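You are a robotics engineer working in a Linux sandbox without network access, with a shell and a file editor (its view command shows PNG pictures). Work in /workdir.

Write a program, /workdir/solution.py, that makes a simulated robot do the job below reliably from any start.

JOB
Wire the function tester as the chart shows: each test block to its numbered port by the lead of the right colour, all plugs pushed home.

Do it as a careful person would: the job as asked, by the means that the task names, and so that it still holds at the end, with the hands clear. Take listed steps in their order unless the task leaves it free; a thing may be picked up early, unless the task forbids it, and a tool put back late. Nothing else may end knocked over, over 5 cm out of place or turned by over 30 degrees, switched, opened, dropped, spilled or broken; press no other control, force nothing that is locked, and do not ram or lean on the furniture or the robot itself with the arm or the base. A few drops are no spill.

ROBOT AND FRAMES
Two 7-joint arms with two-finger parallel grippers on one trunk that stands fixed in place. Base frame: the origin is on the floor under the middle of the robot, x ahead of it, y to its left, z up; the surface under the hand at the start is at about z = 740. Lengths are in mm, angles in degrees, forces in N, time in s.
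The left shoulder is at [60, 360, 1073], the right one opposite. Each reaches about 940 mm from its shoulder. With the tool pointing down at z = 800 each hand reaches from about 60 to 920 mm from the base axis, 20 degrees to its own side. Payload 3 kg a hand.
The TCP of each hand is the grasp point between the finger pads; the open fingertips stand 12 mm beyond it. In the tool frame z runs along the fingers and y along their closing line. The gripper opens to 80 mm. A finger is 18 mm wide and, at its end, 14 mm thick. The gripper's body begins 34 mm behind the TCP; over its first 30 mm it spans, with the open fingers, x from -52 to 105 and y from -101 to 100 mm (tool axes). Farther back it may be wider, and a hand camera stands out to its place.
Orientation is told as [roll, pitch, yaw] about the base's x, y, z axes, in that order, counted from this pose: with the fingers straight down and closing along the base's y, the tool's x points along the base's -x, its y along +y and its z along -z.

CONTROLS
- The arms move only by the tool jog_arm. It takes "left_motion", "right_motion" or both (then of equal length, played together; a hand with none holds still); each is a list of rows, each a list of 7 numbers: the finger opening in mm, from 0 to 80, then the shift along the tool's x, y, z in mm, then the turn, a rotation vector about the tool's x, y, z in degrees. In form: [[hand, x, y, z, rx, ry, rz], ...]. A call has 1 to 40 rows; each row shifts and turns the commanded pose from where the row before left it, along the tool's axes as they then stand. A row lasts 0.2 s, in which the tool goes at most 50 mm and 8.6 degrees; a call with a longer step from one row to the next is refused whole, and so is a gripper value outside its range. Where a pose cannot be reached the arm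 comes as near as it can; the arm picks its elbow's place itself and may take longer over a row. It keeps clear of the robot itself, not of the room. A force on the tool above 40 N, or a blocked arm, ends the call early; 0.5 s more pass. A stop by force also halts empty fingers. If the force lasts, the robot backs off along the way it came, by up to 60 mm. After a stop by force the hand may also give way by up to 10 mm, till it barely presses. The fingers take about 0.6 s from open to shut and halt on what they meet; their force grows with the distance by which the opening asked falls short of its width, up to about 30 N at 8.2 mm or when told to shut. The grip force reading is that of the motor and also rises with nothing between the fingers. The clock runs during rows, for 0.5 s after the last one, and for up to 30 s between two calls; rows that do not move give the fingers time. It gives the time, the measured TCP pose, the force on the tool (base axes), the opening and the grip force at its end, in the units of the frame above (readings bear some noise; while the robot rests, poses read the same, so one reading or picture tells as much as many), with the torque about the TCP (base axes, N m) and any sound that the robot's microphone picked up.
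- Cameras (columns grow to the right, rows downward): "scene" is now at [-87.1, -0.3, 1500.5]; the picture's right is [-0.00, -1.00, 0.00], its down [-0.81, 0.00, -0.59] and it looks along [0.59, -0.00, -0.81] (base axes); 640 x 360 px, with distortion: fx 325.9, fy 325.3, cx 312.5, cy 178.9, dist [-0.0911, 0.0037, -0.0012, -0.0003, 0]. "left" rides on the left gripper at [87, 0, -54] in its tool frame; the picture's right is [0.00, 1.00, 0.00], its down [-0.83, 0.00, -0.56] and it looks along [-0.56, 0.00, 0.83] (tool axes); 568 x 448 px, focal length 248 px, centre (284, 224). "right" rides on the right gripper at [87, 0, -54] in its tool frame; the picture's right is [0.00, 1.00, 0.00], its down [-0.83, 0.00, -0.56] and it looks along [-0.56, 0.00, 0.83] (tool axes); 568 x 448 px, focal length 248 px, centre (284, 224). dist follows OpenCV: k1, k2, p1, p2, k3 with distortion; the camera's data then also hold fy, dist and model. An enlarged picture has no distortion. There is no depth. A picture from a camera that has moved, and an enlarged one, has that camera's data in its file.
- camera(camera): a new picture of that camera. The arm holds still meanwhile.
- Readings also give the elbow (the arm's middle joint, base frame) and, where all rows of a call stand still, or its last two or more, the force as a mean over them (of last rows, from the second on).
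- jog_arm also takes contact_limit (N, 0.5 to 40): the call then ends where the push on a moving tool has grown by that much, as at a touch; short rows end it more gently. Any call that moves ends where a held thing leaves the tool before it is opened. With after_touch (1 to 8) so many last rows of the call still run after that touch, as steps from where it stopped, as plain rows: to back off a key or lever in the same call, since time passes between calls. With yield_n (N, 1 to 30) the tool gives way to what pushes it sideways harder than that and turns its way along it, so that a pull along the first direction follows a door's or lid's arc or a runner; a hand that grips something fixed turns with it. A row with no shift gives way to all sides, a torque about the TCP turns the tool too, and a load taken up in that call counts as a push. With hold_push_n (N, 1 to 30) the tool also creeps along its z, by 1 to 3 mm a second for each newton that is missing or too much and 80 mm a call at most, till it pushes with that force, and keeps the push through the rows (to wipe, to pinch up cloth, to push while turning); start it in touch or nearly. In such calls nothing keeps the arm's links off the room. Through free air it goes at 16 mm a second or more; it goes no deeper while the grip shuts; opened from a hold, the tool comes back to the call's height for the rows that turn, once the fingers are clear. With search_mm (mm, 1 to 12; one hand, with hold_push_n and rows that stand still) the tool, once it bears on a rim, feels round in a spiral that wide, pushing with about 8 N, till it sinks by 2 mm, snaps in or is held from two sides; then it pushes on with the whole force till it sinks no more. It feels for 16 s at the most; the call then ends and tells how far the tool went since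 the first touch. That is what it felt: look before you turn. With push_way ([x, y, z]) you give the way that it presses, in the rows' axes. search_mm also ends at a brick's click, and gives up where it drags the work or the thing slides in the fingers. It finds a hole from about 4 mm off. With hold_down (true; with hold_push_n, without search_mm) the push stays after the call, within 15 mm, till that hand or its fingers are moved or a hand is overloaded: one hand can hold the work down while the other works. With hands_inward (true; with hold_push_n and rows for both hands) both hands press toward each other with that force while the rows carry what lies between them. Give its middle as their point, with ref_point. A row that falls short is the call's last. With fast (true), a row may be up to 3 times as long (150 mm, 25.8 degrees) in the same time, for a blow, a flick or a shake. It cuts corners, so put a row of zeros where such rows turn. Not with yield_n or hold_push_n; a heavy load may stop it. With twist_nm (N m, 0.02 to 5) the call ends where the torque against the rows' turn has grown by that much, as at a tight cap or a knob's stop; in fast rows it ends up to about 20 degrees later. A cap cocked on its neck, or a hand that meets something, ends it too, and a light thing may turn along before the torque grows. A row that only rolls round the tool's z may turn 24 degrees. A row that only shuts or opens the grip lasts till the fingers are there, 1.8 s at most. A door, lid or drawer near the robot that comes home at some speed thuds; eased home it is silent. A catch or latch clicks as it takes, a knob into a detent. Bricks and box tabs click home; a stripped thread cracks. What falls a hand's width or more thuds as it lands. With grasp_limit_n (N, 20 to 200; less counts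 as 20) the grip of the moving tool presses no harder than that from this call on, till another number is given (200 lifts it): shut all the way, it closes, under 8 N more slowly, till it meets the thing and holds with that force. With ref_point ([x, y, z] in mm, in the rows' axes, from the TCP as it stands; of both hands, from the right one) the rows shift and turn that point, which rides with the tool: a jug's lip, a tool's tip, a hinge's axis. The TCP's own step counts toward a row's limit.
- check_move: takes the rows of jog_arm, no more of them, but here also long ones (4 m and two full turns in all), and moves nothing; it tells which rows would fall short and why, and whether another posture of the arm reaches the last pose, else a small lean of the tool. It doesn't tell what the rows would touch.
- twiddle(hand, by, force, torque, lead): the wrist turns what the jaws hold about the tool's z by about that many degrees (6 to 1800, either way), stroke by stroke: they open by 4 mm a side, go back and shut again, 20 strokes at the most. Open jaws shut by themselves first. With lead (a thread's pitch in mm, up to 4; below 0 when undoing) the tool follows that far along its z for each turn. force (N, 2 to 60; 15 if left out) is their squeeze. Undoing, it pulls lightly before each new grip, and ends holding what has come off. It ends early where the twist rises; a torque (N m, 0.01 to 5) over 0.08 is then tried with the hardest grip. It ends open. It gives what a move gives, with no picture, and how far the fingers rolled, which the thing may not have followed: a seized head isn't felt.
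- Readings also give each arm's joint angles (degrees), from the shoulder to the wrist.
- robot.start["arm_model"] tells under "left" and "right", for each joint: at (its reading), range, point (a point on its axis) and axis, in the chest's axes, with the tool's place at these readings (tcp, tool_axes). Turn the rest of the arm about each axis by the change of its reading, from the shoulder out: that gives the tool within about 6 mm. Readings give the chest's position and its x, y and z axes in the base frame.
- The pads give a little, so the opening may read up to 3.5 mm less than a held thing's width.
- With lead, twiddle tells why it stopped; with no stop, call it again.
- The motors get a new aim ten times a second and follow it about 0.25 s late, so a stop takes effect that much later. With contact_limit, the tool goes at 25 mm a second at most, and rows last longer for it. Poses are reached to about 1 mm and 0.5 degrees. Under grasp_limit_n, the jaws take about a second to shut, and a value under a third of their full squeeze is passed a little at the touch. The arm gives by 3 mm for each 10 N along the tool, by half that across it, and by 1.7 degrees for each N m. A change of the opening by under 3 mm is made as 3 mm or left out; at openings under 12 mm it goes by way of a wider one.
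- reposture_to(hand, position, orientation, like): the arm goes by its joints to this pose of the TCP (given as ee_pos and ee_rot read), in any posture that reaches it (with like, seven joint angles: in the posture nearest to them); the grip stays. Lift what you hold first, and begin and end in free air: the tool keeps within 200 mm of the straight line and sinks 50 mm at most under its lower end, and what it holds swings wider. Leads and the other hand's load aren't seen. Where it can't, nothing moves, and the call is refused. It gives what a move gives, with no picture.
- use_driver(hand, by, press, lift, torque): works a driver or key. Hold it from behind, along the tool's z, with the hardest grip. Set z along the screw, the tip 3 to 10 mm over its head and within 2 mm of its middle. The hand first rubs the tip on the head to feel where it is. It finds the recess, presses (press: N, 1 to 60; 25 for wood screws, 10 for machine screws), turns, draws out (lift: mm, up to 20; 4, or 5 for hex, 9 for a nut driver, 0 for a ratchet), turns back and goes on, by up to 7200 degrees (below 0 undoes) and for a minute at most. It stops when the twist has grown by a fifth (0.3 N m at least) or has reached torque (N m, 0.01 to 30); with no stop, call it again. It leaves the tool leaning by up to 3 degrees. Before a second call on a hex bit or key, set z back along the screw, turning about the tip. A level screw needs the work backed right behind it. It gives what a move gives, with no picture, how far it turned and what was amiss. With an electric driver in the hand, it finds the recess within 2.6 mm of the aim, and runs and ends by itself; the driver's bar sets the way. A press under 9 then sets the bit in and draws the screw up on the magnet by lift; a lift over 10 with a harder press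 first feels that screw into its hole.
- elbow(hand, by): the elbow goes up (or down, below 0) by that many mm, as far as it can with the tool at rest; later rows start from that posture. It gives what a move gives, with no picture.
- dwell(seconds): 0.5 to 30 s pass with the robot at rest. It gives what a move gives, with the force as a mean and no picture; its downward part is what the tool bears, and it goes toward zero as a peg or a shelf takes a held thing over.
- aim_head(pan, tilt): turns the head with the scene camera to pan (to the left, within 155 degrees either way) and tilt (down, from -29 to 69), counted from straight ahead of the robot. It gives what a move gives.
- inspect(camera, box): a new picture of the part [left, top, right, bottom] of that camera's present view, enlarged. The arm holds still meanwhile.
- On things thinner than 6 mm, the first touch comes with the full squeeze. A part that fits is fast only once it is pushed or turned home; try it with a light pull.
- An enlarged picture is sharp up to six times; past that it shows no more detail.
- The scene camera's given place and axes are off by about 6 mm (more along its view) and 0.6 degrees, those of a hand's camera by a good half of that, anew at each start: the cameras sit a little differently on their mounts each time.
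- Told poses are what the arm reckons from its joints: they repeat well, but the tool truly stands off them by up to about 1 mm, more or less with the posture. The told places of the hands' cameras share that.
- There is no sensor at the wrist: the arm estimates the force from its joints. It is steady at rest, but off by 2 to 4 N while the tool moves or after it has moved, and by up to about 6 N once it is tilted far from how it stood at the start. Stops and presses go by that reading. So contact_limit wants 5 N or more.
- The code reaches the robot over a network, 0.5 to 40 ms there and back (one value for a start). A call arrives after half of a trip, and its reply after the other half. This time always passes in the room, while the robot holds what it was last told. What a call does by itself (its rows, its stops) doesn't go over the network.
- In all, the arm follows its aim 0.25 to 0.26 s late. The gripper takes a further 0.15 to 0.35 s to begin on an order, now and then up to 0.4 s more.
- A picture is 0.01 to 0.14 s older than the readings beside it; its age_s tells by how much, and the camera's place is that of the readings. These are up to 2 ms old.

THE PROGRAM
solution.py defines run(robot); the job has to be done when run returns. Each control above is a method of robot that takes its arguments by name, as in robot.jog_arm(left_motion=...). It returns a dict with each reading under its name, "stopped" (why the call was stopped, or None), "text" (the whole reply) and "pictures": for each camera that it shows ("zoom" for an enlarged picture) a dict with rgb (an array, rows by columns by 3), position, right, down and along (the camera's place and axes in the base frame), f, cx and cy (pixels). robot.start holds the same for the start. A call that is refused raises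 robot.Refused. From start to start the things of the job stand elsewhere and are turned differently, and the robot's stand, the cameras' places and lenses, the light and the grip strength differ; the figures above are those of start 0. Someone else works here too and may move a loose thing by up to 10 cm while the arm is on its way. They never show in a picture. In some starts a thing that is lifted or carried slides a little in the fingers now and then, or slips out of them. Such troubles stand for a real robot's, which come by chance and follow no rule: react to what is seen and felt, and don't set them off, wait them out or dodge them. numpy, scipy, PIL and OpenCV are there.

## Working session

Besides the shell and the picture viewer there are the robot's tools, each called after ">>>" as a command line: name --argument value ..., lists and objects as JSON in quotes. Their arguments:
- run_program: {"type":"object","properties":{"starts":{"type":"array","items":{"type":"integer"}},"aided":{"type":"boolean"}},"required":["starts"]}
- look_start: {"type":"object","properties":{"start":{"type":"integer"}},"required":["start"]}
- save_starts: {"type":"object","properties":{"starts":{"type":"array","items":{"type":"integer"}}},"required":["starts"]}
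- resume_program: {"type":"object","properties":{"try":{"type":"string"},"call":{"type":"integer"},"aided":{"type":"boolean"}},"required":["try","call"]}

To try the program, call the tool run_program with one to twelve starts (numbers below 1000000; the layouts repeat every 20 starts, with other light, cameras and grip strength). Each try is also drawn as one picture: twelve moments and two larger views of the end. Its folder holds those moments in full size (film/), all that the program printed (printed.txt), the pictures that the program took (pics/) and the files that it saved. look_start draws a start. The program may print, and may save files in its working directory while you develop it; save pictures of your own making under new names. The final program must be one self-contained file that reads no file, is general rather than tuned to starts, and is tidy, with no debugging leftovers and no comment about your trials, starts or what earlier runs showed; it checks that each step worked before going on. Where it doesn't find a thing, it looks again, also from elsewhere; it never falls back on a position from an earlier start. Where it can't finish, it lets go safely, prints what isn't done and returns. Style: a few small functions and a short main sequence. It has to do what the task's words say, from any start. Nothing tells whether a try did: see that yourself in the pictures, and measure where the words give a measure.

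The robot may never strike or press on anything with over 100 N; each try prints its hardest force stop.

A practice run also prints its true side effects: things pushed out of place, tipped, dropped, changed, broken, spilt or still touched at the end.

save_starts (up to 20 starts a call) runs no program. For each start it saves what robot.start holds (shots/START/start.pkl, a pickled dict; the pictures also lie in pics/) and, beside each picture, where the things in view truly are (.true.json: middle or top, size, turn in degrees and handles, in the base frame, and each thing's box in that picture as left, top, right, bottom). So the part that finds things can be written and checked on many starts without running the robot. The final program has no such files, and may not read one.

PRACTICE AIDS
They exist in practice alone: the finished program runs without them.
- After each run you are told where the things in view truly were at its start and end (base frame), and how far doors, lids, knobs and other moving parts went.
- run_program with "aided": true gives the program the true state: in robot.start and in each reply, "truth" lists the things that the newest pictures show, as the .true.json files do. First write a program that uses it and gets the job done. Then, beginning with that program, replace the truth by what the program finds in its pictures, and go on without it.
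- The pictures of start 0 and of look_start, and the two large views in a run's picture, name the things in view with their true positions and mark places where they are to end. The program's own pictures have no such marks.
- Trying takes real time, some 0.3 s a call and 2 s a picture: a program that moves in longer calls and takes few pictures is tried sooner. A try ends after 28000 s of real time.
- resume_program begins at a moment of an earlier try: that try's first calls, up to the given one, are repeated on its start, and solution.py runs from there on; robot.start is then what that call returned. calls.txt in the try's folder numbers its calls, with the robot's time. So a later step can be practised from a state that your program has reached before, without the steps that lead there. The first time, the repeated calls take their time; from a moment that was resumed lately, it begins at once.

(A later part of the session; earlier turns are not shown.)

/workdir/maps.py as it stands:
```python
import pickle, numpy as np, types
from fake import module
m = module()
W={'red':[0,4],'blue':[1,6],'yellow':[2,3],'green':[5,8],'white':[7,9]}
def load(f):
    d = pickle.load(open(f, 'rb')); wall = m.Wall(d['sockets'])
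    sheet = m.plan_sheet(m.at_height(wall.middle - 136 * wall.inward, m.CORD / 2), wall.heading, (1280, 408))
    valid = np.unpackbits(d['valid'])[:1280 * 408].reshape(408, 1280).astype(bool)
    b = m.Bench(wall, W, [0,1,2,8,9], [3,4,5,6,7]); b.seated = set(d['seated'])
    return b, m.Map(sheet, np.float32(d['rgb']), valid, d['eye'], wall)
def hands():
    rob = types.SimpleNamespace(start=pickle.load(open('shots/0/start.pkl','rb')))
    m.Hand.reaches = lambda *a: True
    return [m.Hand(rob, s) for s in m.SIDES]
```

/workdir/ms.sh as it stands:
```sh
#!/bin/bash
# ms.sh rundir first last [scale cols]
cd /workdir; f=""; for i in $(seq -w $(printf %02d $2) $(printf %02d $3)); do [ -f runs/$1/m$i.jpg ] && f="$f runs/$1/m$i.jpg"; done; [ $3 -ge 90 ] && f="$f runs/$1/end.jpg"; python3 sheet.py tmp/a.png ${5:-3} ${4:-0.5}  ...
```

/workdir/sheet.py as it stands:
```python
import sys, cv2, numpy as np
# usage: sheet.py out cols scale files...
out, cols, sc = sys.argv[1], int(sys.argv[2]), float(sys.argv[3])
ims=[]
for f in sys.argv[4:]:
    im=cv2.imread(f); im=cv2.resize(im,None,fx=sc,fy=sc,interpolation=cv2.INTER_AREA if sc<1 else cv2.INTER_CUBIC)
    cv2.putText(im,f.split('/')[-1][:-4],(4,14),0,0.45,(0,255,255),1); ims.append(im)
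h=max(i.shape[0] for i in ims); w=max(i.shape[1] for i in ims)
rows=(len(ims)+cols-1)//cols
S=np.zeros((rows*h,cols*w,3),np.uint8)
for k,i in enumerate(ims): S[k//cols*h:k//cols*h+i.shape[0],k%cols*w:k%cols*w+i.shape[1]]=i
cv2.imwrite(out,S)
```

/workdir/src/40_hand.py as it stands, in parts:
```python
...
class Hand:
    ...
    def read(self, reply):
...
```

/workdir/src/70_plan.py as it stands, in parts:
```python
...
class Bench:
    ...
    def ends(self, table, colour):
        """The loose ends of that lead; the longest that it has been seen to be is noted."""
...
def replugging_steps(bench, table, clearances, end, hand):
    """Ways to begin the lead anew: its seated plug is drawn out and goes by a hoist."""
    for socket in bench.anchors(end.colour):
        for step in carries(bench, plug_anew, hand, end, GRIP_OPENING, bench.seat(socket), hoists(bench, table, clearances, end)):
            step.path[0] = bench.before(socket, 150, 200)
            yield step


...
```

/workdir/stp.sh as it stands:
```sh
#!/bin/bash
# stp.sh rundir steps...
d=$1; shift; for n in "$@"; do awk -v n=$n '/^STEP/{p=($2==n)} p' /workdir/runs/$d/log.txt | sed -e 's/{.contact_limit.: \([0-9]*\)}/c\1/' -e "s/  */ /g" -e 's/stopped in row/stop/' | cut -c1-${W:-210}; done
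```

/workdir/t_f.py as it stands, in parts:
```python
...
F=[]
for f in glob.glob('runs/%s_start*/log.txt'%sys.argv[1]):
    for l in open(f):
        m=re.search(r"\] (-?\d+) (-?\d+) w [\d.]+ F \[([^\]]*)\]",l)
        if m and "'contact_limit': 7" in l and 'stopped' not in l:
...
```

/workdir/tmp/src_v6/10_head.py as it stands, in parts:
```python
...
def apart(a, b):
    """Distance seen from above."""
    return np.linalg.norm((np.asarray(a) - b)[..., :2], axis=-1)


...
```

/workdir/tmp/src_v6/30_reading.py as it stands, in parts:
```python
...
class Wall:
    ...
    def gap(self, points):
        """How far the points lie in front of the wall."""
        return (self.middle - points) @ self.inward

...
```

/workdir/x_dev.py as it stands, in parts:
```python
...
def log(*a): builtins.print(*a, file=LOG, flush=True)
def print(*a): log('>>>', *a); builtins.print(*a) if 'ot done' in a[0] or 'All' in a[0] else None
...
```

```bash
cd /workdir && cat > t_land.py <<'E'
import sys,re,glob,os
from maps import *
np.set_printoptions(precision=0,suppress=True,linewidth=200)
R=[]
for f in sorted(glob.glob('runs/%s_start*/log.txt'%sys.argv[1])):
    d=os.path.dirname(f)
    for s in open(f).read().split('\nSTEP ')[1:]:
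        h=s.split('\n')[0].split(); n=int(h[0])
        if h[1] not in('plug_in','plug_anew') or 'Trying' in s: continue
        hs=[l for l in s.split('\n') if re.search(r"\] -?\d+ 35 w",l)]
        if not hs or not os.path.exists(f'{d}/m{n+1:02d}.pkl'): continue
        p=np.array([float(v) for v in re.search(r"\[([^\]]*)\]",hs[-1]).group(1).split()])
        b,t=load(f'{d}/m{n+1:02d}.pkl'); c=h[2]; so=int(h[3]); L=float(h[h.index('L')+1])
        e=b.ends(t,c)
        if not e or not e[0].plug: print(d,n,c,'noplug'); continue
        q=e[0].plug.point; w=b.wall; p[2]=q[2]; S=w.sockets[so]
        side=np.sign((p-S)@w.right)
        R.append((L,w.gap(p),w.gap(q),(q-p)@w.right*side,m.apart(q,S)-L))
        print(d[-3:],n,c,so,h[4],'L',L,'hand gap %.0f plug gap %.0f  diff %.0f | along %.0f  outward %.0f | dist-L %.0f head %.0f'%(w.gap(p),w.gap(q),w.gap(q)-w.gap(p),abs((p-S)@w.right),(q-p)@w.right*side,m.apart(q,S)-L,e[0].plug.heading))
R=np.array(R); print(np.percentile(np.c_[R[:,2]-R[:,1],R[:,2:]],[5,25,50,75,95],axis=0))
E
python3 t_land.py 023
```

```text
600 4 red 4 left L 555.0 hand gap 83 plug gap 145  diff 63 | along 468  outward -45 | dist-L -107 head 69
600 6 yellow 2 left L 385.0 hand gap 124 plug gap 211  diff 87 | along 257  outward -48 | dist-L -88 head -55
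600 8 white 9 right L 455.0 hand gap 141 plug gap 216  diff 75 | along 332  outward -57 | dist-L -105 head 61
600 10 green 8 right L 430.0 hand gap 148 plug gap 206  diff 58 | along 297  outward -58 | dist-L -115 head 43
600 12 blue 1 left L 555.0 hand gap 157 plug gap 210  diff 52 | along 433  outward -22 | dist-L -94 head -76
602 2 yellow 3 left L 375.0 hand gap 109 plug gap 179  diff 71 | along 254  outward -40 | dist-L -96 head 20
602 5 red 0 left L 555.0 hand gap 109 plug gap 103  diff -6 | along 457  outward -96 | dist-L -180 head -122
602 10 white 9 right L 455.0 hand gap 109 plug gap 173  diff 64 | along 345  outward -59 | dist-L -120 head 59
602 12 green 8 right L 430.0 hand gap 141 plug gap 191  diff 50 | along 302  outward -31 | dist-L -98 head 61
602 14 blue 1 left L 555.0 hand gap 157 plug gap 211  diff 55 | along 434  outward -35 | dist-L -103 head -75
603 4 red 4 left L 555.0 hand gap 100 plug gap 160  diff 60 | along 459  outward -44 | dist-L -110 head 70
603 6 yellow 2 left L 375.0 hand gap 117 plug gap 155  diff 38 | along 251  outward -49 | dist-L -120 head -90
603 9 green 5 right L 435.0 hand gap 110 plug gap 189  diff 79 | along 328  outward -33 | dist-L -85 head -39
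603 11 white 9 right L 455.0 hand gap 157 plug gap 134  diff -23 | along 323  outward 76 | dist-L -35 head 82
603 12 white 9 right L 455.0 hand gap 157 plug gap 128  diff -29 | along 322  outward 76 | dist-L -37 head 79
603 15 white 9 left L 455.0 hand gap 157 plug gap 206  diff 50 | along 322  outward -17 | dist-L -87 head -179
runs/023_start603 17 blue noplug
603 18 blue 1 left L 555.0 hand gap 125 plug gap 100  diff -25 | along 449  outward 11 | dist-L -84 head -14
603 20 blue 1 right L 560.0 hand gap 157 plug gap 220  diff 62 | along 442  outward 2 | dist-L -65 head -55
604 4 white 9 right L 455.0 hand gap 157 plug gap 238  diff 80 | along 322  outward -56 | dist-L -98 head 51
604 6 red 4 left L 555.0 hand gap 124 plug gap 190  diff 65 | along 453  outward -21 | dist-L -84 head 77
604 8 yellow 3 right L 375.0 hand gap 158 plug gap 211  diff 52 | along 214  outward -15 | dist-L -85 head 77
604 10 green 5 right L 435.0 hand gap 148 plug gap 200  diff 52 | along 302  outward -52 | dist-L -114 head -51
604 12 blue 1 left L 555.0 hand gap 158 plug gap 230  diff 71 | along 433  outward -39 | dist-L -99 head -74
605 3 yellow 2 left L 375.0 hand gap 110 plug gap 172  diff 62 | along 259  outward -48 | dist-L -103 head -43
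605 9 green 8 right L 430.0 hand gap 141 plug gap 199  diff 58 | along 303  outward -58 | dist-L -114 head 45
605 16 red 0 left L 560.0 hand gap 150 plug gap 206  diff 56 | along 448  outward -50 | dist-L -112 head -54
605 19 white 9 right L 455.0 hand gap 141 plug gap 173  diff 32 | along 330  outward -14 | dist-L -94 head 170
605 21 blue 1 left L 555.0 hand gap 150 plug gap 166  diff 16 | along 441  outward -234 | dist-L -289 head 55
607 2 yellow 3 right L 375.0 hand gap 108 plug gap 174  diff 66 | along 279  outward -38 | dist-L -78 head 54
607 4 red 4 left L 555.0 hand gap 139 plug gap 205  diff 67 | along 443  outward -48 | dist-L -110 head 60
607 6 white 7 right L 455.0 hand gap 108 plug gap 163  diff 55 | along 366  outward -60 | dist-L -109 head -48
607 9 green 5 right L 435.0 hand gap 108 plug gap 166  diff 58 | along 327  outward -51 | dist-L -113 head -50
607 11 blue 1 left L 555.0 hand gap 149 plug gap 201  diff 53 | along 441  outward -7 | dist-L -77 head -73
609 4 red 4 left L 555.0 hand gap 101 plug gap 174  diff 73 | along 458  outward -56 | dist-L -117 head 62
609 6 blue 1 left L 555.0 hand gap 108 plug gap 169  diff 61 | along 434  outward -18 | dist-L -106 head -77
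609 10 white 7 right L 535.0 hand gap 99 plug gap 154  diff 56 | along 430  outward -110 | dist-L -180 head -73
609 13 yellow 2 right L 380.0 hand gap 116 plug gap 169  diff 53 | along 259  outward -81 | dist-L -135 head 101
609 17 green 5 right L 440.0 hand gap 117 plug gap 173  diff 56 | along 329  outward -54 | dist-L -115 head -53
611 3 yellow 2 left L 375.0 hand gap 125 plug gap 186  diff 62 | along 250  outward -33 | dist-L -88 head -56
611 6 yellow 2 right L 375.0 hand gap 125 plug gap 188  diff 63 | along 251  outward -41 | dist-L -94 head -48
611 7 yellow 2 right L 375.0 hand gap 124 plug gap 187  diff 63 | along 251  outward -37 | dist-L -91 head -50
611 8 white 9 left L 455.0 hand gap 108 plug gap 187  diff 79 | along 402  outward -53 | dist-L -59 head 56
611 11 red 0 left L 555.0 hand gap 117 plug gap 153  diff 36 | along 504  outward -11 | dist-L -39 head -91
611 13 green 5 left L 435.0 hand gap 149 plug gap 223  diff 74 | along 304  outward -46 | dist-L -94 head -83
611 18 blue 6 left L 555.0 hand gap 91 plug gap 155  diff 64 | along 461  outward -47 | dist-L -113 head 85
612 2 red 4 left L 555.0 hand gap 118 plug gap 184  diff 66 | along 451  outward -43 | dist-L -108 head 59
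612 4 yellow 2 left L 380.0 hand gap 157 plug gap 189  diff 32 | along 228  outward -71 | dist-L -134 head -46
612 6 green 8 right L 435.0 hand gap 157 plug gap 222  diff 65 | along 295  outward -42 | dist-L -99 head 68
612 8 white 9 right L 455.0 hand gap 149 plug gap 204  diff 56 | along 329  outward -47 | dist-L -106 head 62
612 10 blue 1 left L 560.0 hand gap 157 plug gap 227  diff 70 | along 443  outward -59 | dist-L -113 head -68
615 6 yellow 2 right L 375.0 hand gap 109 plug gap 165  diff 56 | along 258  outward -32 | dist-L -95 head -64
615 8 red 0 left L 555.0 hand gap 108 plug gap 181  diff 73 | along 455  outward -28 | dist-L -91 head -59
615 10 white 9 right L 455.0 hand gap 109 plug gap 170  diff 61 | along 347  outward -48 | dist-L -111 head 34
615 13 green 8 right L 430.0 hand gap 141 plug gap 188  diff 47 | along 305  outward -50 | dist-L -113 head 61
615 15 blue 1 left L 555.0 hand gap 150 plug gap 204  diff 55 | along 440  outward -34 | dist-L -100 head -77
616 6 yellow 2 left L 375.0 hand gap 117 plug gap 171  diff 54 | along 251  outward -52 | dist-L -112 head -48
616 8 red 0 left L 555.0 hand gap 109 plug gap 157  diff 47 | along 458  outward -76 | dist-L -142 head -43
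616 10 white 9 right L 455.0 hand gap 109 plug gap 182  diff 73 | along 345  outward -44 | dist-L -104 head 42
616 12 green 8 left L 435.0 hand gap 133 plug gap 191  diff 58 | along 310  outward -32 | dist-L -97 head 66
616 14 blue 1 left L 555.0 hand gap 149 plug gap 206  diff 57 | along 442  outward -39 | dist-L -103 head -71
619 7 yellow 2 left L 385.0 hand gap 149 plug gap 217  diff 68 | along 242  outward -50 | dist-L -95 head -58
619 9 green 8 right L 430.0 hand gap 141 plug gap 203  diff 62 | along 303  outward -35 | dist-L -93 head 56
619 11 red 0 left L 555.0 hand gap 149 plug gap 213  diff 64 | along 441  outward -48 | dist-L -109 head -61
619 13 white 9 right L 460.0 hand gap 125 plug gap 188  diff 64 | along 346  outward -63 | dist-L -120 head 51
619 15 blue 1 left L 555.0 hand gap 158 plug gap 135  diff -22 | along 433  outward -227 | dist-L -309 head 29
[[ -19.  134.  -93. -172.]
 [  52.  169.  -54. -113.]
 [  58.  187.  -46. -103.]
 [  65.  206.  -33.  -93.]
 [  78.  223.   -0.  -60.]]
```

```bash
cd /workdir && ./ms.sh 023_start611 3 16 0.62 2; W=190 ./stp.sh 023_start611 4 5 9| grep -v "w 79\|w 28" 
```

```text
STEP 4 plug_in yellow 3 left cost 85 open 20 [332.3 99.4 19.9] -56 15.0 -> [503.5 209.7 48. ] 0 L 375 gap 188 0.9s
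 207s l 18 [350.1 275.6 219. ] 38 8 w 19.5 F [1.9 1. 2.1] [ 31 -39 -15 172 -24 43 -105] 
 211s l 14 [328.7 98.1 92. ] -56 15 w 19.5 F [1.9 0.5 2.6] [ 135 -25 -111 157 -90 14 -127] 
 213s l 1 c7 [330.9 102.6 64.7] -56 15 w 19.5 F [-0.2 1.5 1.8] [ 141 -31 -119 154 -101 18 -119] 
 215s l 1 c7 [329.9 100.4 33.2] -56 15 w 19.5 F [0.1 0.1 1.6] [ 145 -40 -124 151 -112 23 -113] 
 216s l 9 c7 [329.8 100.1 28.8] -56 15 w 19.5 F [0.4 0.7 1.8] [ 143 -43 -123 151 -112 26 -114] stop 6 (left hand): changed by as much as was aske 
>>> Trying otherwise: the left hand came to rest on something.
 218s l 3 [329.8 100.1 28.8] -56 15 w 27.6 F [ 0.3 0.3 -0.5] [ 143 -43 -123 151 -112 26 -114] 
 219s l 2 [329.8 100.1 53.3] -56 15 w 27.6 F [ 0.3 1.2 -1.1] [ 140 -38 -118 153 -106 23 -118] 
 220s l 3 [329.7 99.9 53.3] -56 15 w 80.1 F [ 0.1 1.1 -1. ] [ 140 -38 -118 153 -106 23 -118] 
 222s l 5 [329.5 100.7 149.7] -56 15 w 80.1 F [3.4 0.2 0. ] [ 107 -30 -81 163 -71 23 -144] 
 226s l 18 [359.4 350.1 246.5] 78 6 w 80.1 F [ 0.8 -0.4 1.4] [ 46 -53 -44 165 -44 66 -64] 
 229s l 13 [381.9 539.7 318.9] 180 0 w 80.1 F [ 0.9 -0.3 0.8] [ 19 -43 -43 149 -30 68 -3] 
 empty [0, 1, 3, 4, 5, 6, 7, 8, 9] GAPS {2: 12.3}
STEP 5 plug_in yellow 3 left cost 685 open 20 [332.2 99. 19.9] -59 15.0 -> [503.5 209.7 48. ] 0 L 375 gap 188 0.9s
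 237s l 18 [351.6 275. 218.9] 37 9 w 19.5 F [0.5 0.7 0.1] [ 31 -38 -16 172 -25 42 -106] 
 241s l 14 [332.5 97.8 91.9] -58 15 w 19.5 F [2.6 0.5 2.4] [ 134 -28 -111 157 -90 15 -132] 
 243s l 1 c7 [329.1 100.4 65.2] -60 15 w 19.5 F [1.5 0.7 1. ] [ 139 -33 -117 154 -101 19 -124] 
 244s l 1 c7 [329.9 99.7 32.8] -60 15 w 19.5 F [ 2.5 -0.8 2. ] [ 144 -41 -124 151 -110 23 -120] 
 246s l 9 c7 [330.1 100.2 28.5] -60 15 w 19.8 F [0.9 0.5 3.8] [ 144 -42 -124 151 -111 24 -119] stop 6 (left hand): changed by as much as was aske 
>>> Trying otherwise: the left hand came to rest on something.
 248s l 3 [330.2 99.3 28.6] -60 15 w 27.8 F [ 0.7 -0.2 1.2] [ 145 -42 -124 151 -111 24 -119] 
 248s l 2 [330.3 99.4 52.7] -60 15 w 27.8 F [ 2.5 0.6 -0.3] [ 142 -36 -120 153 -104 20 -124] 
 250s l 3 [330.3 99.3 52.7] -61 15 w 80.1 F [ 2.9 0.4 -0.1] [ 142 -36 -120 153 -103 20 -124] 
 252s l 5 [329.6 99.8 150.1] -61 15 w 80.1 F [ 1.7 2.5 -0.2] [ 107 -30 -81 163 -68 23 -152] 
 256s l 18 [355.3 341.6 243.2] 72 7 w 80.1 F [ 2.1 1.4 -1. ] [ 45 -52 -42 167 -44 64 -68] 
 259s l 14 [377.2 540.5 320.2] 180 0 w 80.1 F [ 2.1 -0.7 1.1] [ 16 -43 -42 150 -29 67 -4] 
 empty [0, 1, 3, 4, 5, 6, 7, 8, 9] GAPS {2: 12.3}
 unreach left [503. 315. 788.]0 [370. 314. 940.]0 [ 405. 267. 1140.]0 [ 396. 64. 1140.]0 [430. 315. 830.]0 [503. 315. 788.]0 left hand would fall short: row 10 (row 10: the arm would meet th
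STEP 9 plug_in white 7 left cost 109 open 20 [331.8 137.1 19.9] 56 15.0 -> [503.7 29.7 48. ] 0 L 455 gap 189 0.7s
 504s l 18 [329.7 136.9 88.3] 56 15 w 19.5 F [2.6 0.8 1.4] [ 25 2 14 160 -39 24 -46] 
 506s l 1 c7 [329.6 138.9 65.3] 56 15 w 19.5 F [ 2.8 -1.4 1.1] [ 25 7 12 159 -48 22 -39] 
 508s l 1 c7 [329.9 138.2 32.8] 56 15 w 19.5 F [ 3.2 -1.3 1.7] [ 27 14 8 155 -60 19 -29] 
 510s l 9 c7 [328.7 137.7 24.9] 56 15 w 20.0 F [1.3 0.7 3.9] [ 27 16 8 154 -62 19 -26] stop 9 (left hand): changed by as much as was aske 
>>> Trying otherwise: the left hand came to rest on something.
 514s l 3 [329.1 138.1 49.7] 56 15 w 80.1 F [1.7 0.1 0.8] [ 26 11 11 157 -55 21 -33] 
 515s l 6 [329. 139. 149.7] 56 15 w 80.1 F [2.4 0. 0.9] [ 28 -11 15 163 -22 33 -61] 
 519s l 17 [380.5 539.5 319. ] 180 0 w 80.1 F [ 1.9 -0.5 0.9] [-15 -32 -13 151 -7 60 -22] 
 empty [0, 1, 3, 4, 5, 6, 7, 8] GAPS {2: 12.3, 9: 13.0}
```

View /workdir/tmp/a.png

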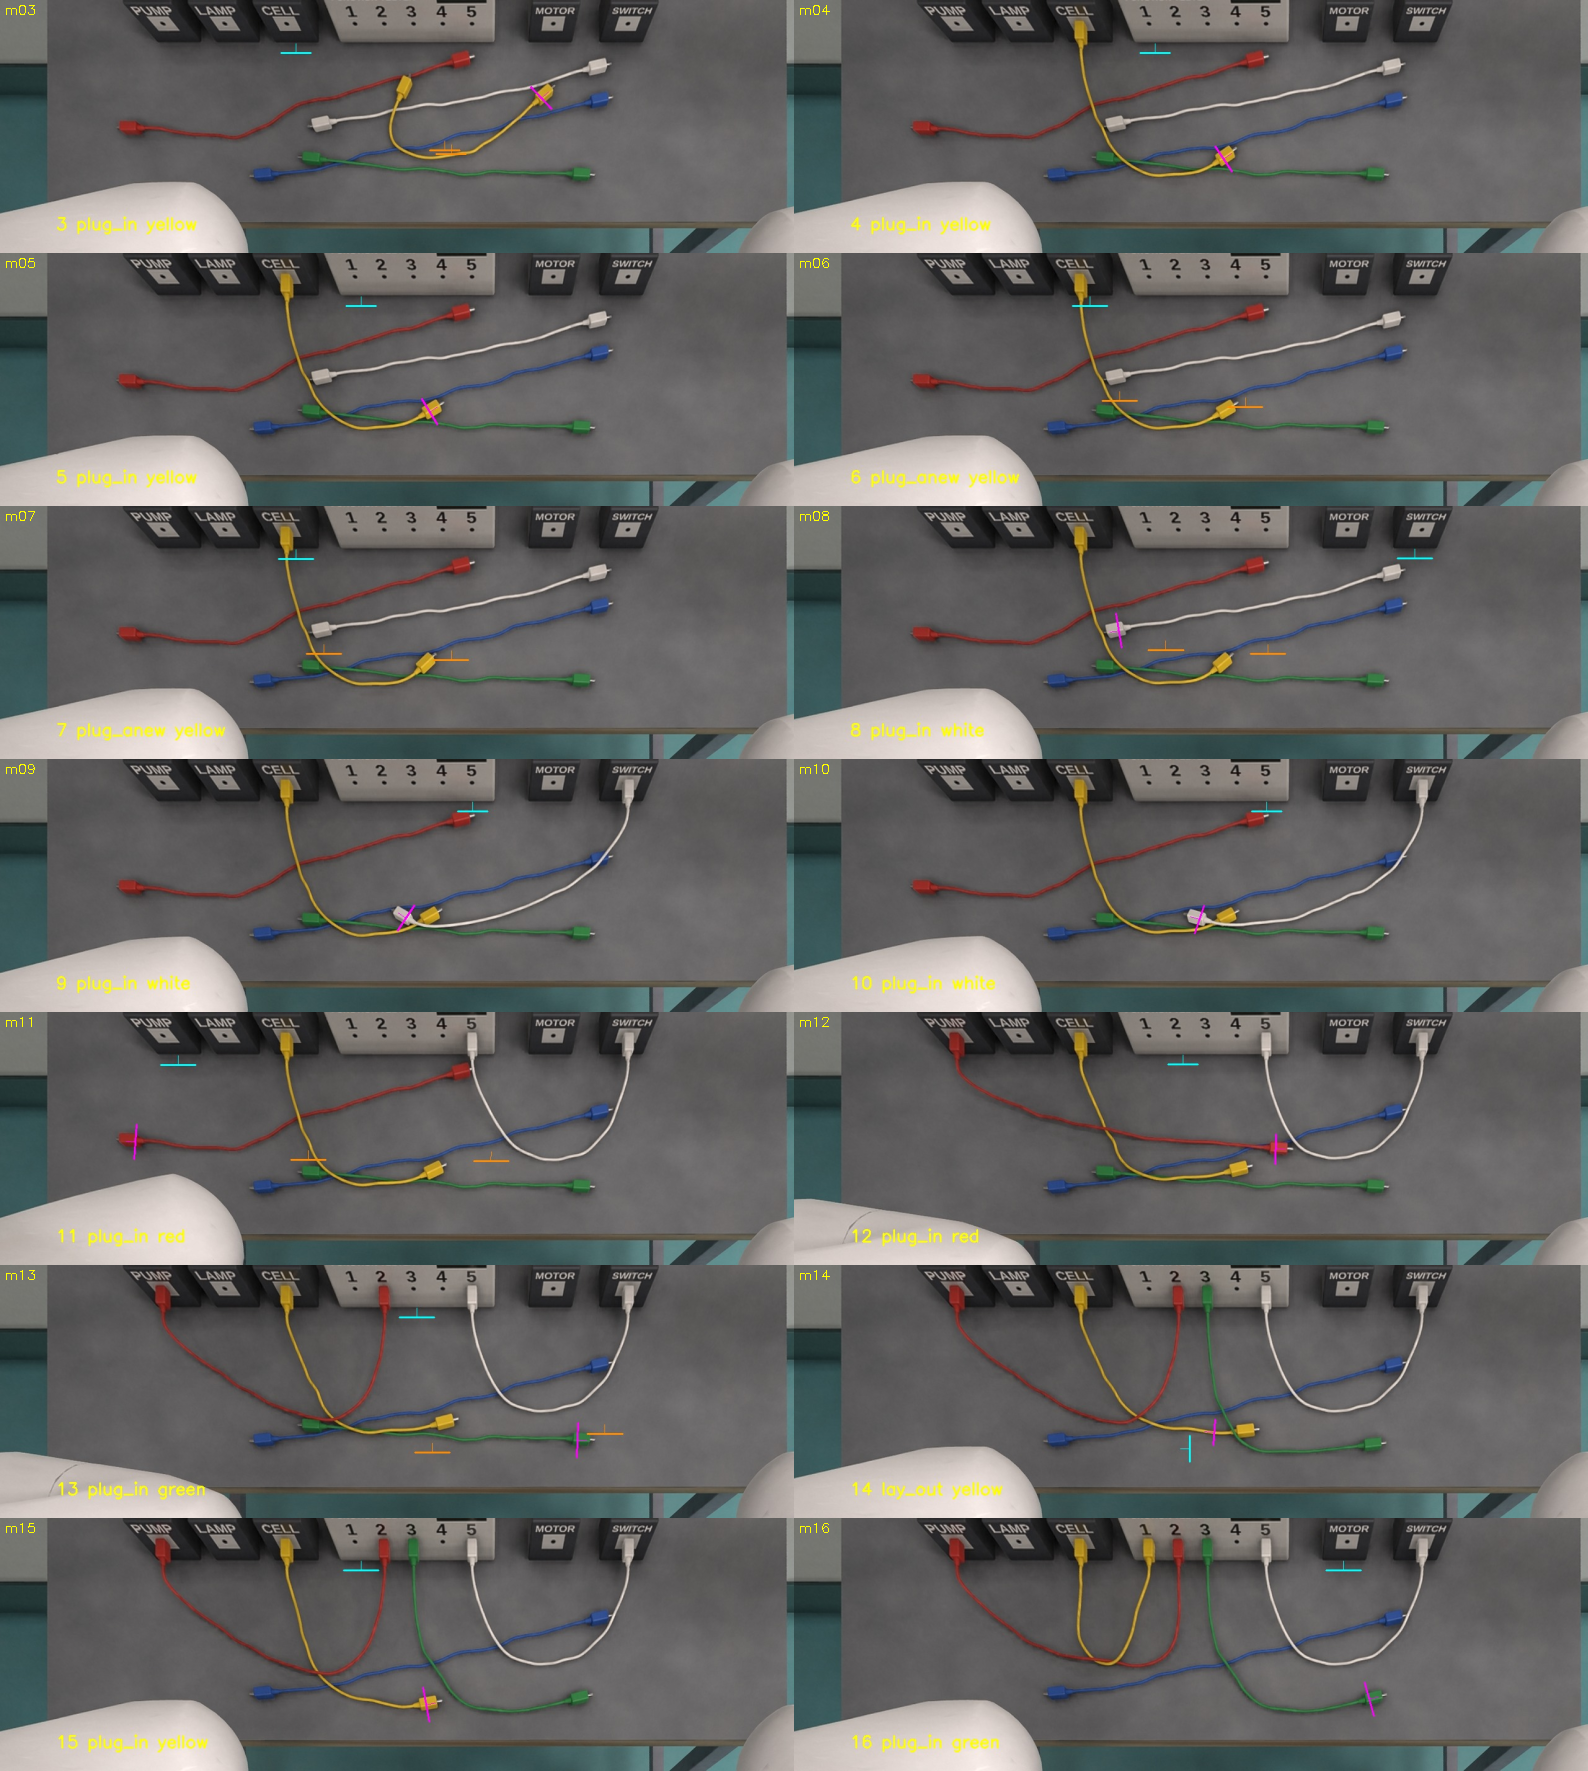

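```bash
cd /workdir && ./ms.sh 023_start605 5 18 0.62 2; W=190 ./stp.sh 023_start619 7 | grep -v "w 79\|w 28" ;  W=190 ./stp.sh 023_start609 13 | grep -v "w 79\|w 28" 
```

```text
STEP 7 plug_in yellow 2 left cost 124 open 20 [384. 261.3 19.9] 103 15.0 -> [556. 215.7 48. ] 0 L 385 gap 189 0.7s
 238s l 12 [382.8 261. 88.1] 103 15 w 20.0 F [ 0.2 -0.3 0.1] [ 25 1 -6 160 -27 29 -32] 
 239s l 1 c7 [382.9 259. 65.8] 99 15 w 20.0 F [ 0.4 -0.7 0.4] [ 25 6 -7 160 -32 23 -31] 
 241s l 1 c7 [382.5 258.5 31.7] 99 15 w 20.0 F [-0.3 -0.5 -0.2] [ 25 13 -8 158 -36 18 -28] 
 242s l 1 c7 [382.6 258.3 33.4] 99 15 w 20.0 F [ 0.4 -0.5 0.6] [ 26 13 -8 157 -37 19 -27] 
 244s l 9 c7 [382.7 258.3 20.8] 99 15 w 20.0 F [ 1.7 0. -0.3] [ 27 16 -10 157 -39 17 -24] 
 246s l 3 [382.7 258.4 20.8] 99 15 w 14.3 F [ 1.8 0.2 -0.3] [ 27 16 -10 157 -39 17 -24] HELD y 5.8 0.8 -12.8 t89
 253s l 5 c7 [383.4 261.7 199.7] 103 15 w 14.3 F [ 0.4 -1.1 0.5] [ 26 -19 -5 159 -18 49 -41] HELD y 6.5 -0.1 -11.7 t89
 266s l 14 c7 [458.5 67.7 410.4] 0 35 w 14.3 F [0.5 0.4 0.6] [ 46 -24 -4 140 -37 42 -114] HELD y 9.5 0.3 -9.4 t109
 270s l 3 c7 [424.1 -26.6 409.8] 0 35 w 14.3 F [0.6 0.5 0.6] [ 49 -15 3 131 -36 47 -106] HELD y 9.9 0.6 -8.8 t109
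 287s l 11 c7 [484. 215.5 90.8] 0 15 w 14.3 F [ 0.5 -0.6 0.4] [ 30 12 -16 153 -35 0 -129] HELD y 6.0 -0.5 -12.8 t89
 FIT y 8.0 -13.0 t89.0 roll 0
 290s l 2 c7 [528.7 216. 52.4] 0 16 w 13.8 F [-0.3 -0.8 0.2] [ 27 23 -14 144 -35 -3 -130] HELD y 6.3 -1.0 -15.4 t91
 293s l 20 c23 [542.5 215.9 52.6] -1 16 w 13.8 F [-4.9 0.9 2.8] [ 23 24 -11 141 -35 -1 -131] stop 12 (left hand): changed by as much as was ask HELD y 6.5 0.2 -15.6 t91
 294s l 1 c23 [543.9 215.5 54.8] 0 10 w 13.8 F [-2. -0.6 0.7] [ 8 23 4 139 -28 7 -139] HELD y 5.1 -0.5 -15.8 t86
 295s l 6 c23 [544.2 215.6 57. ] 0 10 w 13.8 F [-4.1 -2.5 3. ] [ 8 23 4 139 -29 8 -139] stop 6 (left hand): changed by as much as was aske HELD y 4.8 -0.6 -16.0 t87
 296s l 2 c23 [541.9 216.4 49.9] -1 22 w 13.8 F [-4.9 0.6 6.4] [ 42 29 -30 143 -39 -14 -123] HELD y 8.1 -1.3 -13.9 t100
 298s l 6 c23 [543.8 216.4 47.5] -1 21 w 13.8 F [-4.7 1.9 -0.4] [ 40 29 -29 142 -40 -12 -122] stop 6 (left hand): changed by as much as was aske HELD y 7.2 -0.3 -13.5 t105
 299s l 2 [530.2 215.8 47.7] -1 22 w 13.8 F [1.5 0.1 0.8] [ 45 29 -32 144 -38 -14 -122] HELD y 7.8 -0.7 -13.7 t105
 302s l 2 c7 [483.2 215.2 90.5] 1 15 w 13.8 F [ 1.3 -1.7 0.4] [ 29 12 -16 152 -38 0 -126] HELD y 6.8 -0.3 -14.5 t98
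 FIT y 8.7 -14.3 t96.0 roll 0
 305s l 2 c7 [530.2 215. 55. ] 0 9 w 13.8 F [-0.4 0.3 -0.3] [ 11 22 2 142 -25 7 -141] HELD y 4.8 0.0 -15.0 t93
 306s l 1 c7 [531.1 216.1 54.2] 0 9 w 13.8 F [ 0.3 -0.6 0.6] [ 10 22 3 141 -24 8 -142] HELD y 4.9 -0.1 -15.2 t92
 306s l 1 c7 [530.5 215.5 55.1] 0 9 w 13.8 F [ 0.7 0.7 -0.1] [ 11 22 2 142 -25 7 -141] HELD y 4.5 -0.5 -15.1 t93
 310s l 20 c23 [553.9 215.5 54.2] 0 9 w 13.8 F [-2.9 1.1 1. ] [ 8 24 5 137 -24 10 -143] stop 17 (left hand): changed by as much as was ask heard: snap HELD y 4.1 -0.5 -15.2 t92
 312s l 3 [554.4 215.8 55.2] 0 9 w 27.8 F [ 0.9 -1. 0.8] [ 7 24 5 137 -24 9 -144] 
 313s l 2 [554.4 216.1 79.9] 0 9 w 27.8 F [ 0.1 -0.2 0.1] [ 5 20 8 138 -22 12 -146] 
 315s l 3 [554.4 216.1 79.9] 0 9 w 80.1 F [ 0.1 -0.1 0.4] [ 5 20 8 138 -22 12 -146] 
 316s l 4 [553.8 216.3 150.2] 0 9 w 80.1 F [ 0.5 -0.2 -0.2] [ 0 9 15 140 -12 21 -153] 
 320s l 18 [424.2 455. 276.2] 133 2 w 80.1 F [-0.1 1. 0.4] [-18 -25 4 153 0 53 -60] 
 322s l 6 [378.6 538.5 320.6] 180 0 w 80.1 F [ 0.7 -0.8 0.5] [-31 -32 1 151 1 60 -30] 
 empty [0, 1, 3, 4, 5, 6, 7, 8, 9] GAPS {2: 15.0}
STEP 13 plug_in yellow 2 right cost 135 open 20 [331.7 147.6 19.9] -113 15.0 -> [506.6 264.7 48. ] 0 L 380 gap 192 0.4s
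 726s r 18 [333.7 147.7 150.8] -114 15 w 20.4 F [-1.2 -2.3 -0.2] [ 43 27 20 107 -11 62 3] 
 727s r 2 [333.5 147.9 91. ] -114 15 w 20.4 F [ 0.3 -0.1 0.8] [ 45 33 17 108 -13 55 4] 
 730s r 2 c7 [327.8 148.7 64.9] -100 15 w 20.4 F [ 0.5 -2.7 0.4] [ 46 36 17 108 -18 53 -4] 
 732s r 1 c7 [328.1 150.1 32.9] -100 15 w 20.4 F [-0.6 -1.4 -0.6] [ 47 40 16 107 -20 50 -3] 
 734s r 9 c7 [328.3 149.2 20.6] -100 15 w 20.4 F [-1. -2.1 3. ] [ 47 41 16 107 -21 49 -3] 
 735s r 3 [328.3 149.1 20.1] -100 15 w 14.4 F [-1. -1.1 1.5] [ 47 41 16 107 -21 49 -3] HELD y 8.4 -0.9 -5.1 t56
 743s r 5 c7 [330.9 147.1 199.6] -114 15 w 14.4 F [-1.2 -1.7 1.3] [ 43 22 20 107 -9 66 2] HELD y 8.1 -0.7 -5.6 t56
 755s r 15 c7 [406.1 305.2 405.8] 0 35 w 14.4 F [ 0.9 -4.1 -2.6] [ 50 31 27 72 -50 73 -94] HELD y 8.9 -0.2 -2.8 t76
 767s r 8 c7 [406.8 5.9 404.6] 0 35 w 14.4 F [-1.1 0.1 -1.5] [ 33 -21 17 137 -30 44 -110] HELD y 9.2 0.1 -2.6 t76
 785s r 11 c7 [432.8 264.3 90.4] 0 15 w 14.4 F [-0.2 -1. 0.7] [ 43 48 21 86 -41 45 -93] HELD y 7.2 0.7 -5.4 t56
 FIT y 9.1 -6.0 t60.5 roll 0
 789s r 4 c7 [476.9 264.7 38.5] 0 44 w 14.4 F [-1.2 0.6 2. ] [ 60 55 0 83 -70 41 -63] HELD y 9.1 0.3 -0.5 t85
 790s r 1 c7 [477. 264.7 41.5] 0 44 w 14.4 F [-1.3 -0.2 2.1] [ 60 54 0 83 -69 41 -63] HELD y 9.0 0.3 -0.5 t85
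 790s r 1 c7 [477.1 264.5 39.1] 0 44 w 14.4 F [-0.7 -0.1 2.5] [ 60 55 0 83 -70 40 -63] HELD y 8.9 0.5 -1.1 t85
 794s r 20 c23 [490.2 265.2 41.7] 0 44 w 14.5 F [-1.4 -2.4 -0.8] [ 59 55 0 81 -70 40 -64] stop 14 (right hand): changed by as much as was as HELD y 8.8 -0.2 -0.7 t87
 794s r 1 c23 [490.9 265.1 44.7] 0 39 w 14.4 F [-4.1 -2.9 2.9] [ 56 55 4 81 -64 39 -72] HELD y 9.1 -0.2 -1.7 t81
 796s r 6 c23 [493.6 265.3 44.7] 0 38 w 14.4 F [-23.2 -10.7 6.4] [ 55 55 4 80 -63 40 -72] HELD y 9.4 -0.3 -1.7 t81
 797s r 2 c23 [495.4 265.2 38.1] 0 51 w 14.4 F [-12.6 -8.4 3.3] [ 63 57 -3 80 -75 41 -58] HELD y 8.6 -0.2 0.9 t93
 798s r 6 c23 [499. 265.3 38.2] 0 50 w 14.4 F [-28.3 -14.2 5.1] [ 62 57 -3 80 -74 41 -59] heard: snap HELD y 9.0 -0.3 0.8 t93
 804s r 3 [508.1 264.9 57.5] 0 50 w 80.0 F [ 0.3 -1.4 -1.6] [ 61 55 -2 80 -73 41 -61] 
 806s r 5 [511.1 264.6 153.9] 0 50 w 80.0 F [-0.6 -0.5 0.3] [ 60 44 0 85 -69 44 -68] 
 810s r 18 [ 417.4 -304.9 271.3] -128 15 w 80.0 F [ 0.2 -1.8 0.8] [ 31 -22 -17 148 -16 65 -28] 
 812s r 7 [ 378.4 -540.2 319.7] -180 0 w 80.0 F [ 0.3 -0.3 0.3] [ 4 -37 -32 150 -20 63 -12] 
 empty [3, 5, 8] GAPS {0: 15.9, 1: 15.8, 2: 15.6, 4: 15.4, 6: 15.3, 7: 15.2, 9: 14.9}
```

View /workdir/tmp/a.png

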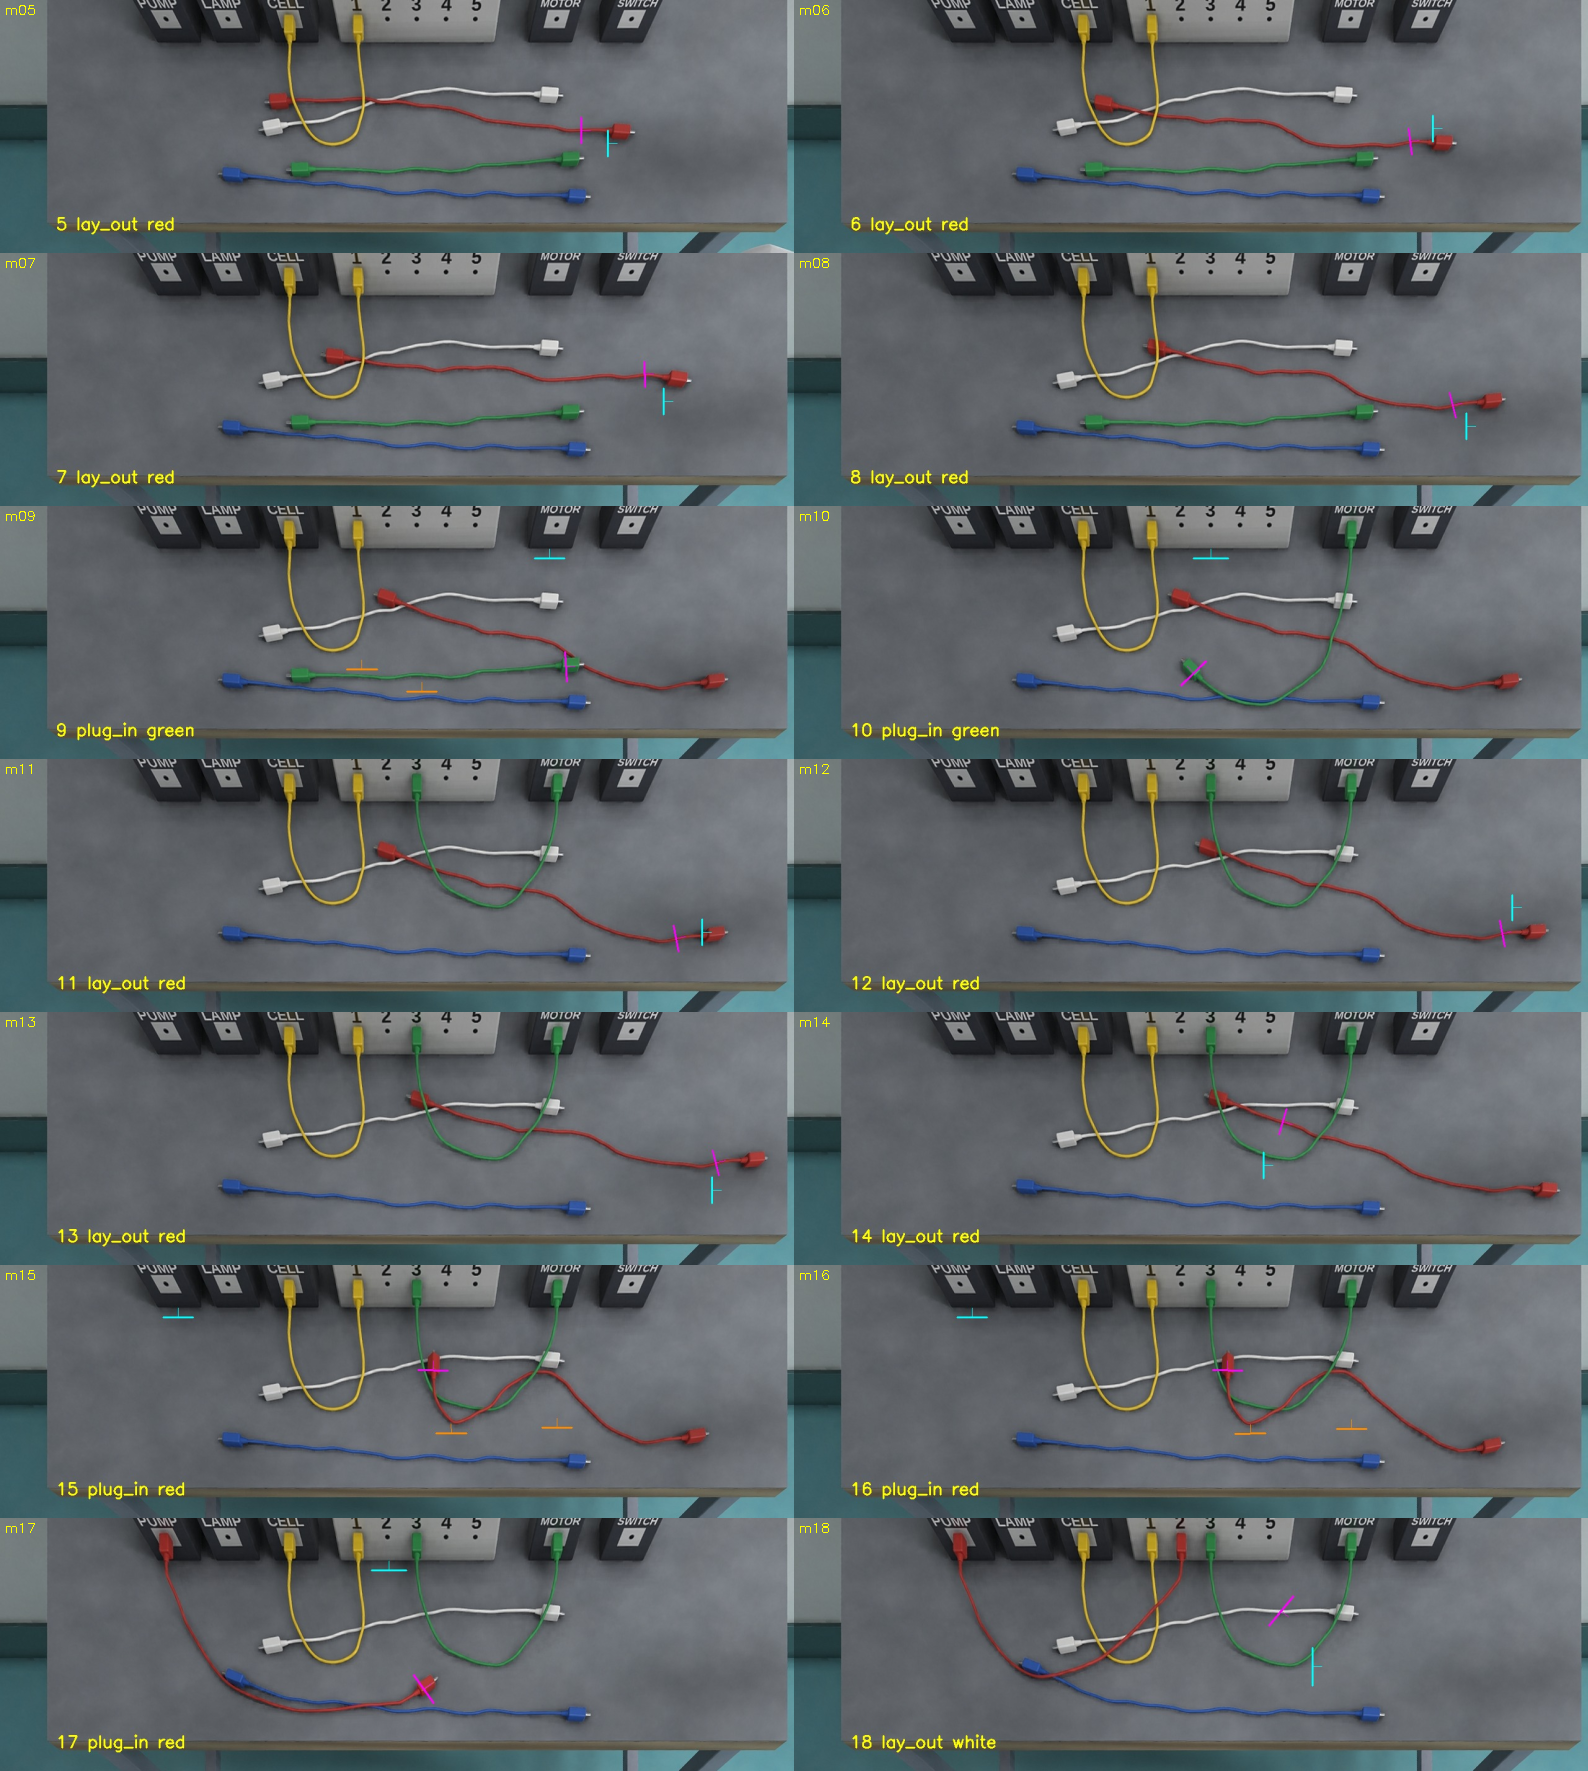

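```bash
cd /workdir && grep -B6 "^STEP 5 \|^STEP 11 " runs/023_start605/log.txt | cut -c1-420; grep -c unreach runs/023_*/log.txt
```

```text
   222s l 4  [654.2 109.4 150.4] 0 15 w 79.8 F [0.9 0.8 0.3] [  39   26  -15  116    2   24 -156]  
   226s l 18  [451.3 427.2 275.9] 133 4 w 79.8 F [-0.9  0.1  0.2] [ 30 -26 -38 148 -23  57 -38]  
   228s l 6  [380.2 540.  321. ] 180 0 w 79.8 F [1.6 1.8 0. ] [  9 -39 -36 150 -24  65  -8]  
  empty [0, 1, 4, 5, 6, 7, 8, 9] GAPS {2: 14.7, 3: 14.7}
  unreach right [ 525. -302.  755.]-95 [ 525. -302.  940.]-95 [ 558.  -12. 1320.]-0 [ 532.  508. 1320.]-0 [583.  65. 830.]-0 [656.  65. 788.]-0 right hand would fall short: row 12, 13, 14, 15, 16 (row 12: the arm is stretched; short by 23.0 mm and 0.0 degrees; another posture of the arm reaches the last pose)
  unreach right [ 525. -302.  755.]-95 [ 525. -302.  940.]-95 [ 558.  -12. 1320.]-0 [ 564.  -52. 1320.]-0 [583. 405. 830.]-0 [656. 405. 788.]-0 right hand would fall short: row 15, 16, 17 (row 15: the arm is stretched; short by 9.0 mm and 0.0 degrees; no clear posture reaches the last pose from here)
STEP 5 lay_out red - right cost 51 open 14 [ 530.6 -245.5   13. ] -90 0 -> [ 508.6 -288.2   16. ] -90 L 555 gap 142 4.8s
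--
   478s l 6  [377.1 538.9 319.7] 180 0 w 79.8 F [0.7 0.7 0.1] [ -3 -35 -24 151 -16  62 -15]  
  empty [0, 1, 4, 6, 7, 9] GAPS {2: 14.7, 3: 14.7, 5: 14.7, 8: 14.6}
  unreach right [ 455. -451.  755.]-82 [ 455. -451.  940.]-82 [ 540. -173. 1320.]-0 [ 532.  508. 1320.]-0 [583.  65. 830.]-0 [656.  65. 788.]-0 right hand would fall short: row 14, 15, 16, 17, 18 (row 14: the arm is stretched; short by 4.0 mm and 0.0 degrees; another posture of the arm reaches the last pose)
  unreach right [ 455. -451.  755.]-82 [ 455. -451.  940.]-82 [ 540. -173. 1320.]-0 [ 532.  -36. 1320.]-0 [583. 405. 830.]-0 [656. 405. 788.]-0 right hand would fall short: row 16, 17, 18 (row 16: the arm is stretched; short by 5.0 mm and 0.0 degrees; no clear posture reaches the last pose from here)
  unreach left [ 455. -451.  755.]-82 [ 455. -451.  940.]-82 [ 540. -173. 1320.]-0 [ 532.  -36. 1320.]-0 [583. 405. 830.]-0 [656. 405. 788.]-0 left hand would fall short: row 9, 10, 11, 12, 13 (row 9: the arm is stretched; short by 51.0 mm and 13.0 degrees; another posture of the arm reaches the last pose)
  unreach left [ 455. -451.  755.]-82 [ 455. -451.  940.]-82 [ 540. -173. 1320.]-0 [ 532.  508. 1320.]-0 [583.  65. 830.]-0 [656.  65. 788.]-0 left hand would fall short: row 9, 10, 11, 12, 13 (row 9: the arm is stretched; short by 51.0 mm and 13.0 degrees; another posture of the arm reaches the last pose)
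STEP 11 lay_out red - right cost 46 open 14 [ 451.  -398.2   13. ] -79 0 -> [ 460.5 -440.2   16. ] -90 L 555 gap 222 6.9s
runs/023_start600/log.txt:1
runs/023_start602/log.txt:6
runs/023_start603/log.txt:7
runs/023_start604/log.txt:2
runs/023_start605/log.txt:32
runs/023_start607/log.txt:0
runs/023_start609/log.txt:21
runs/023_start611/log.txt:10
runs/023_start612/log.txt:1
runs/023_start615/log.txt:0
runs/023_start616/log.txt:1
runs/023_start619/log.txt:0
```

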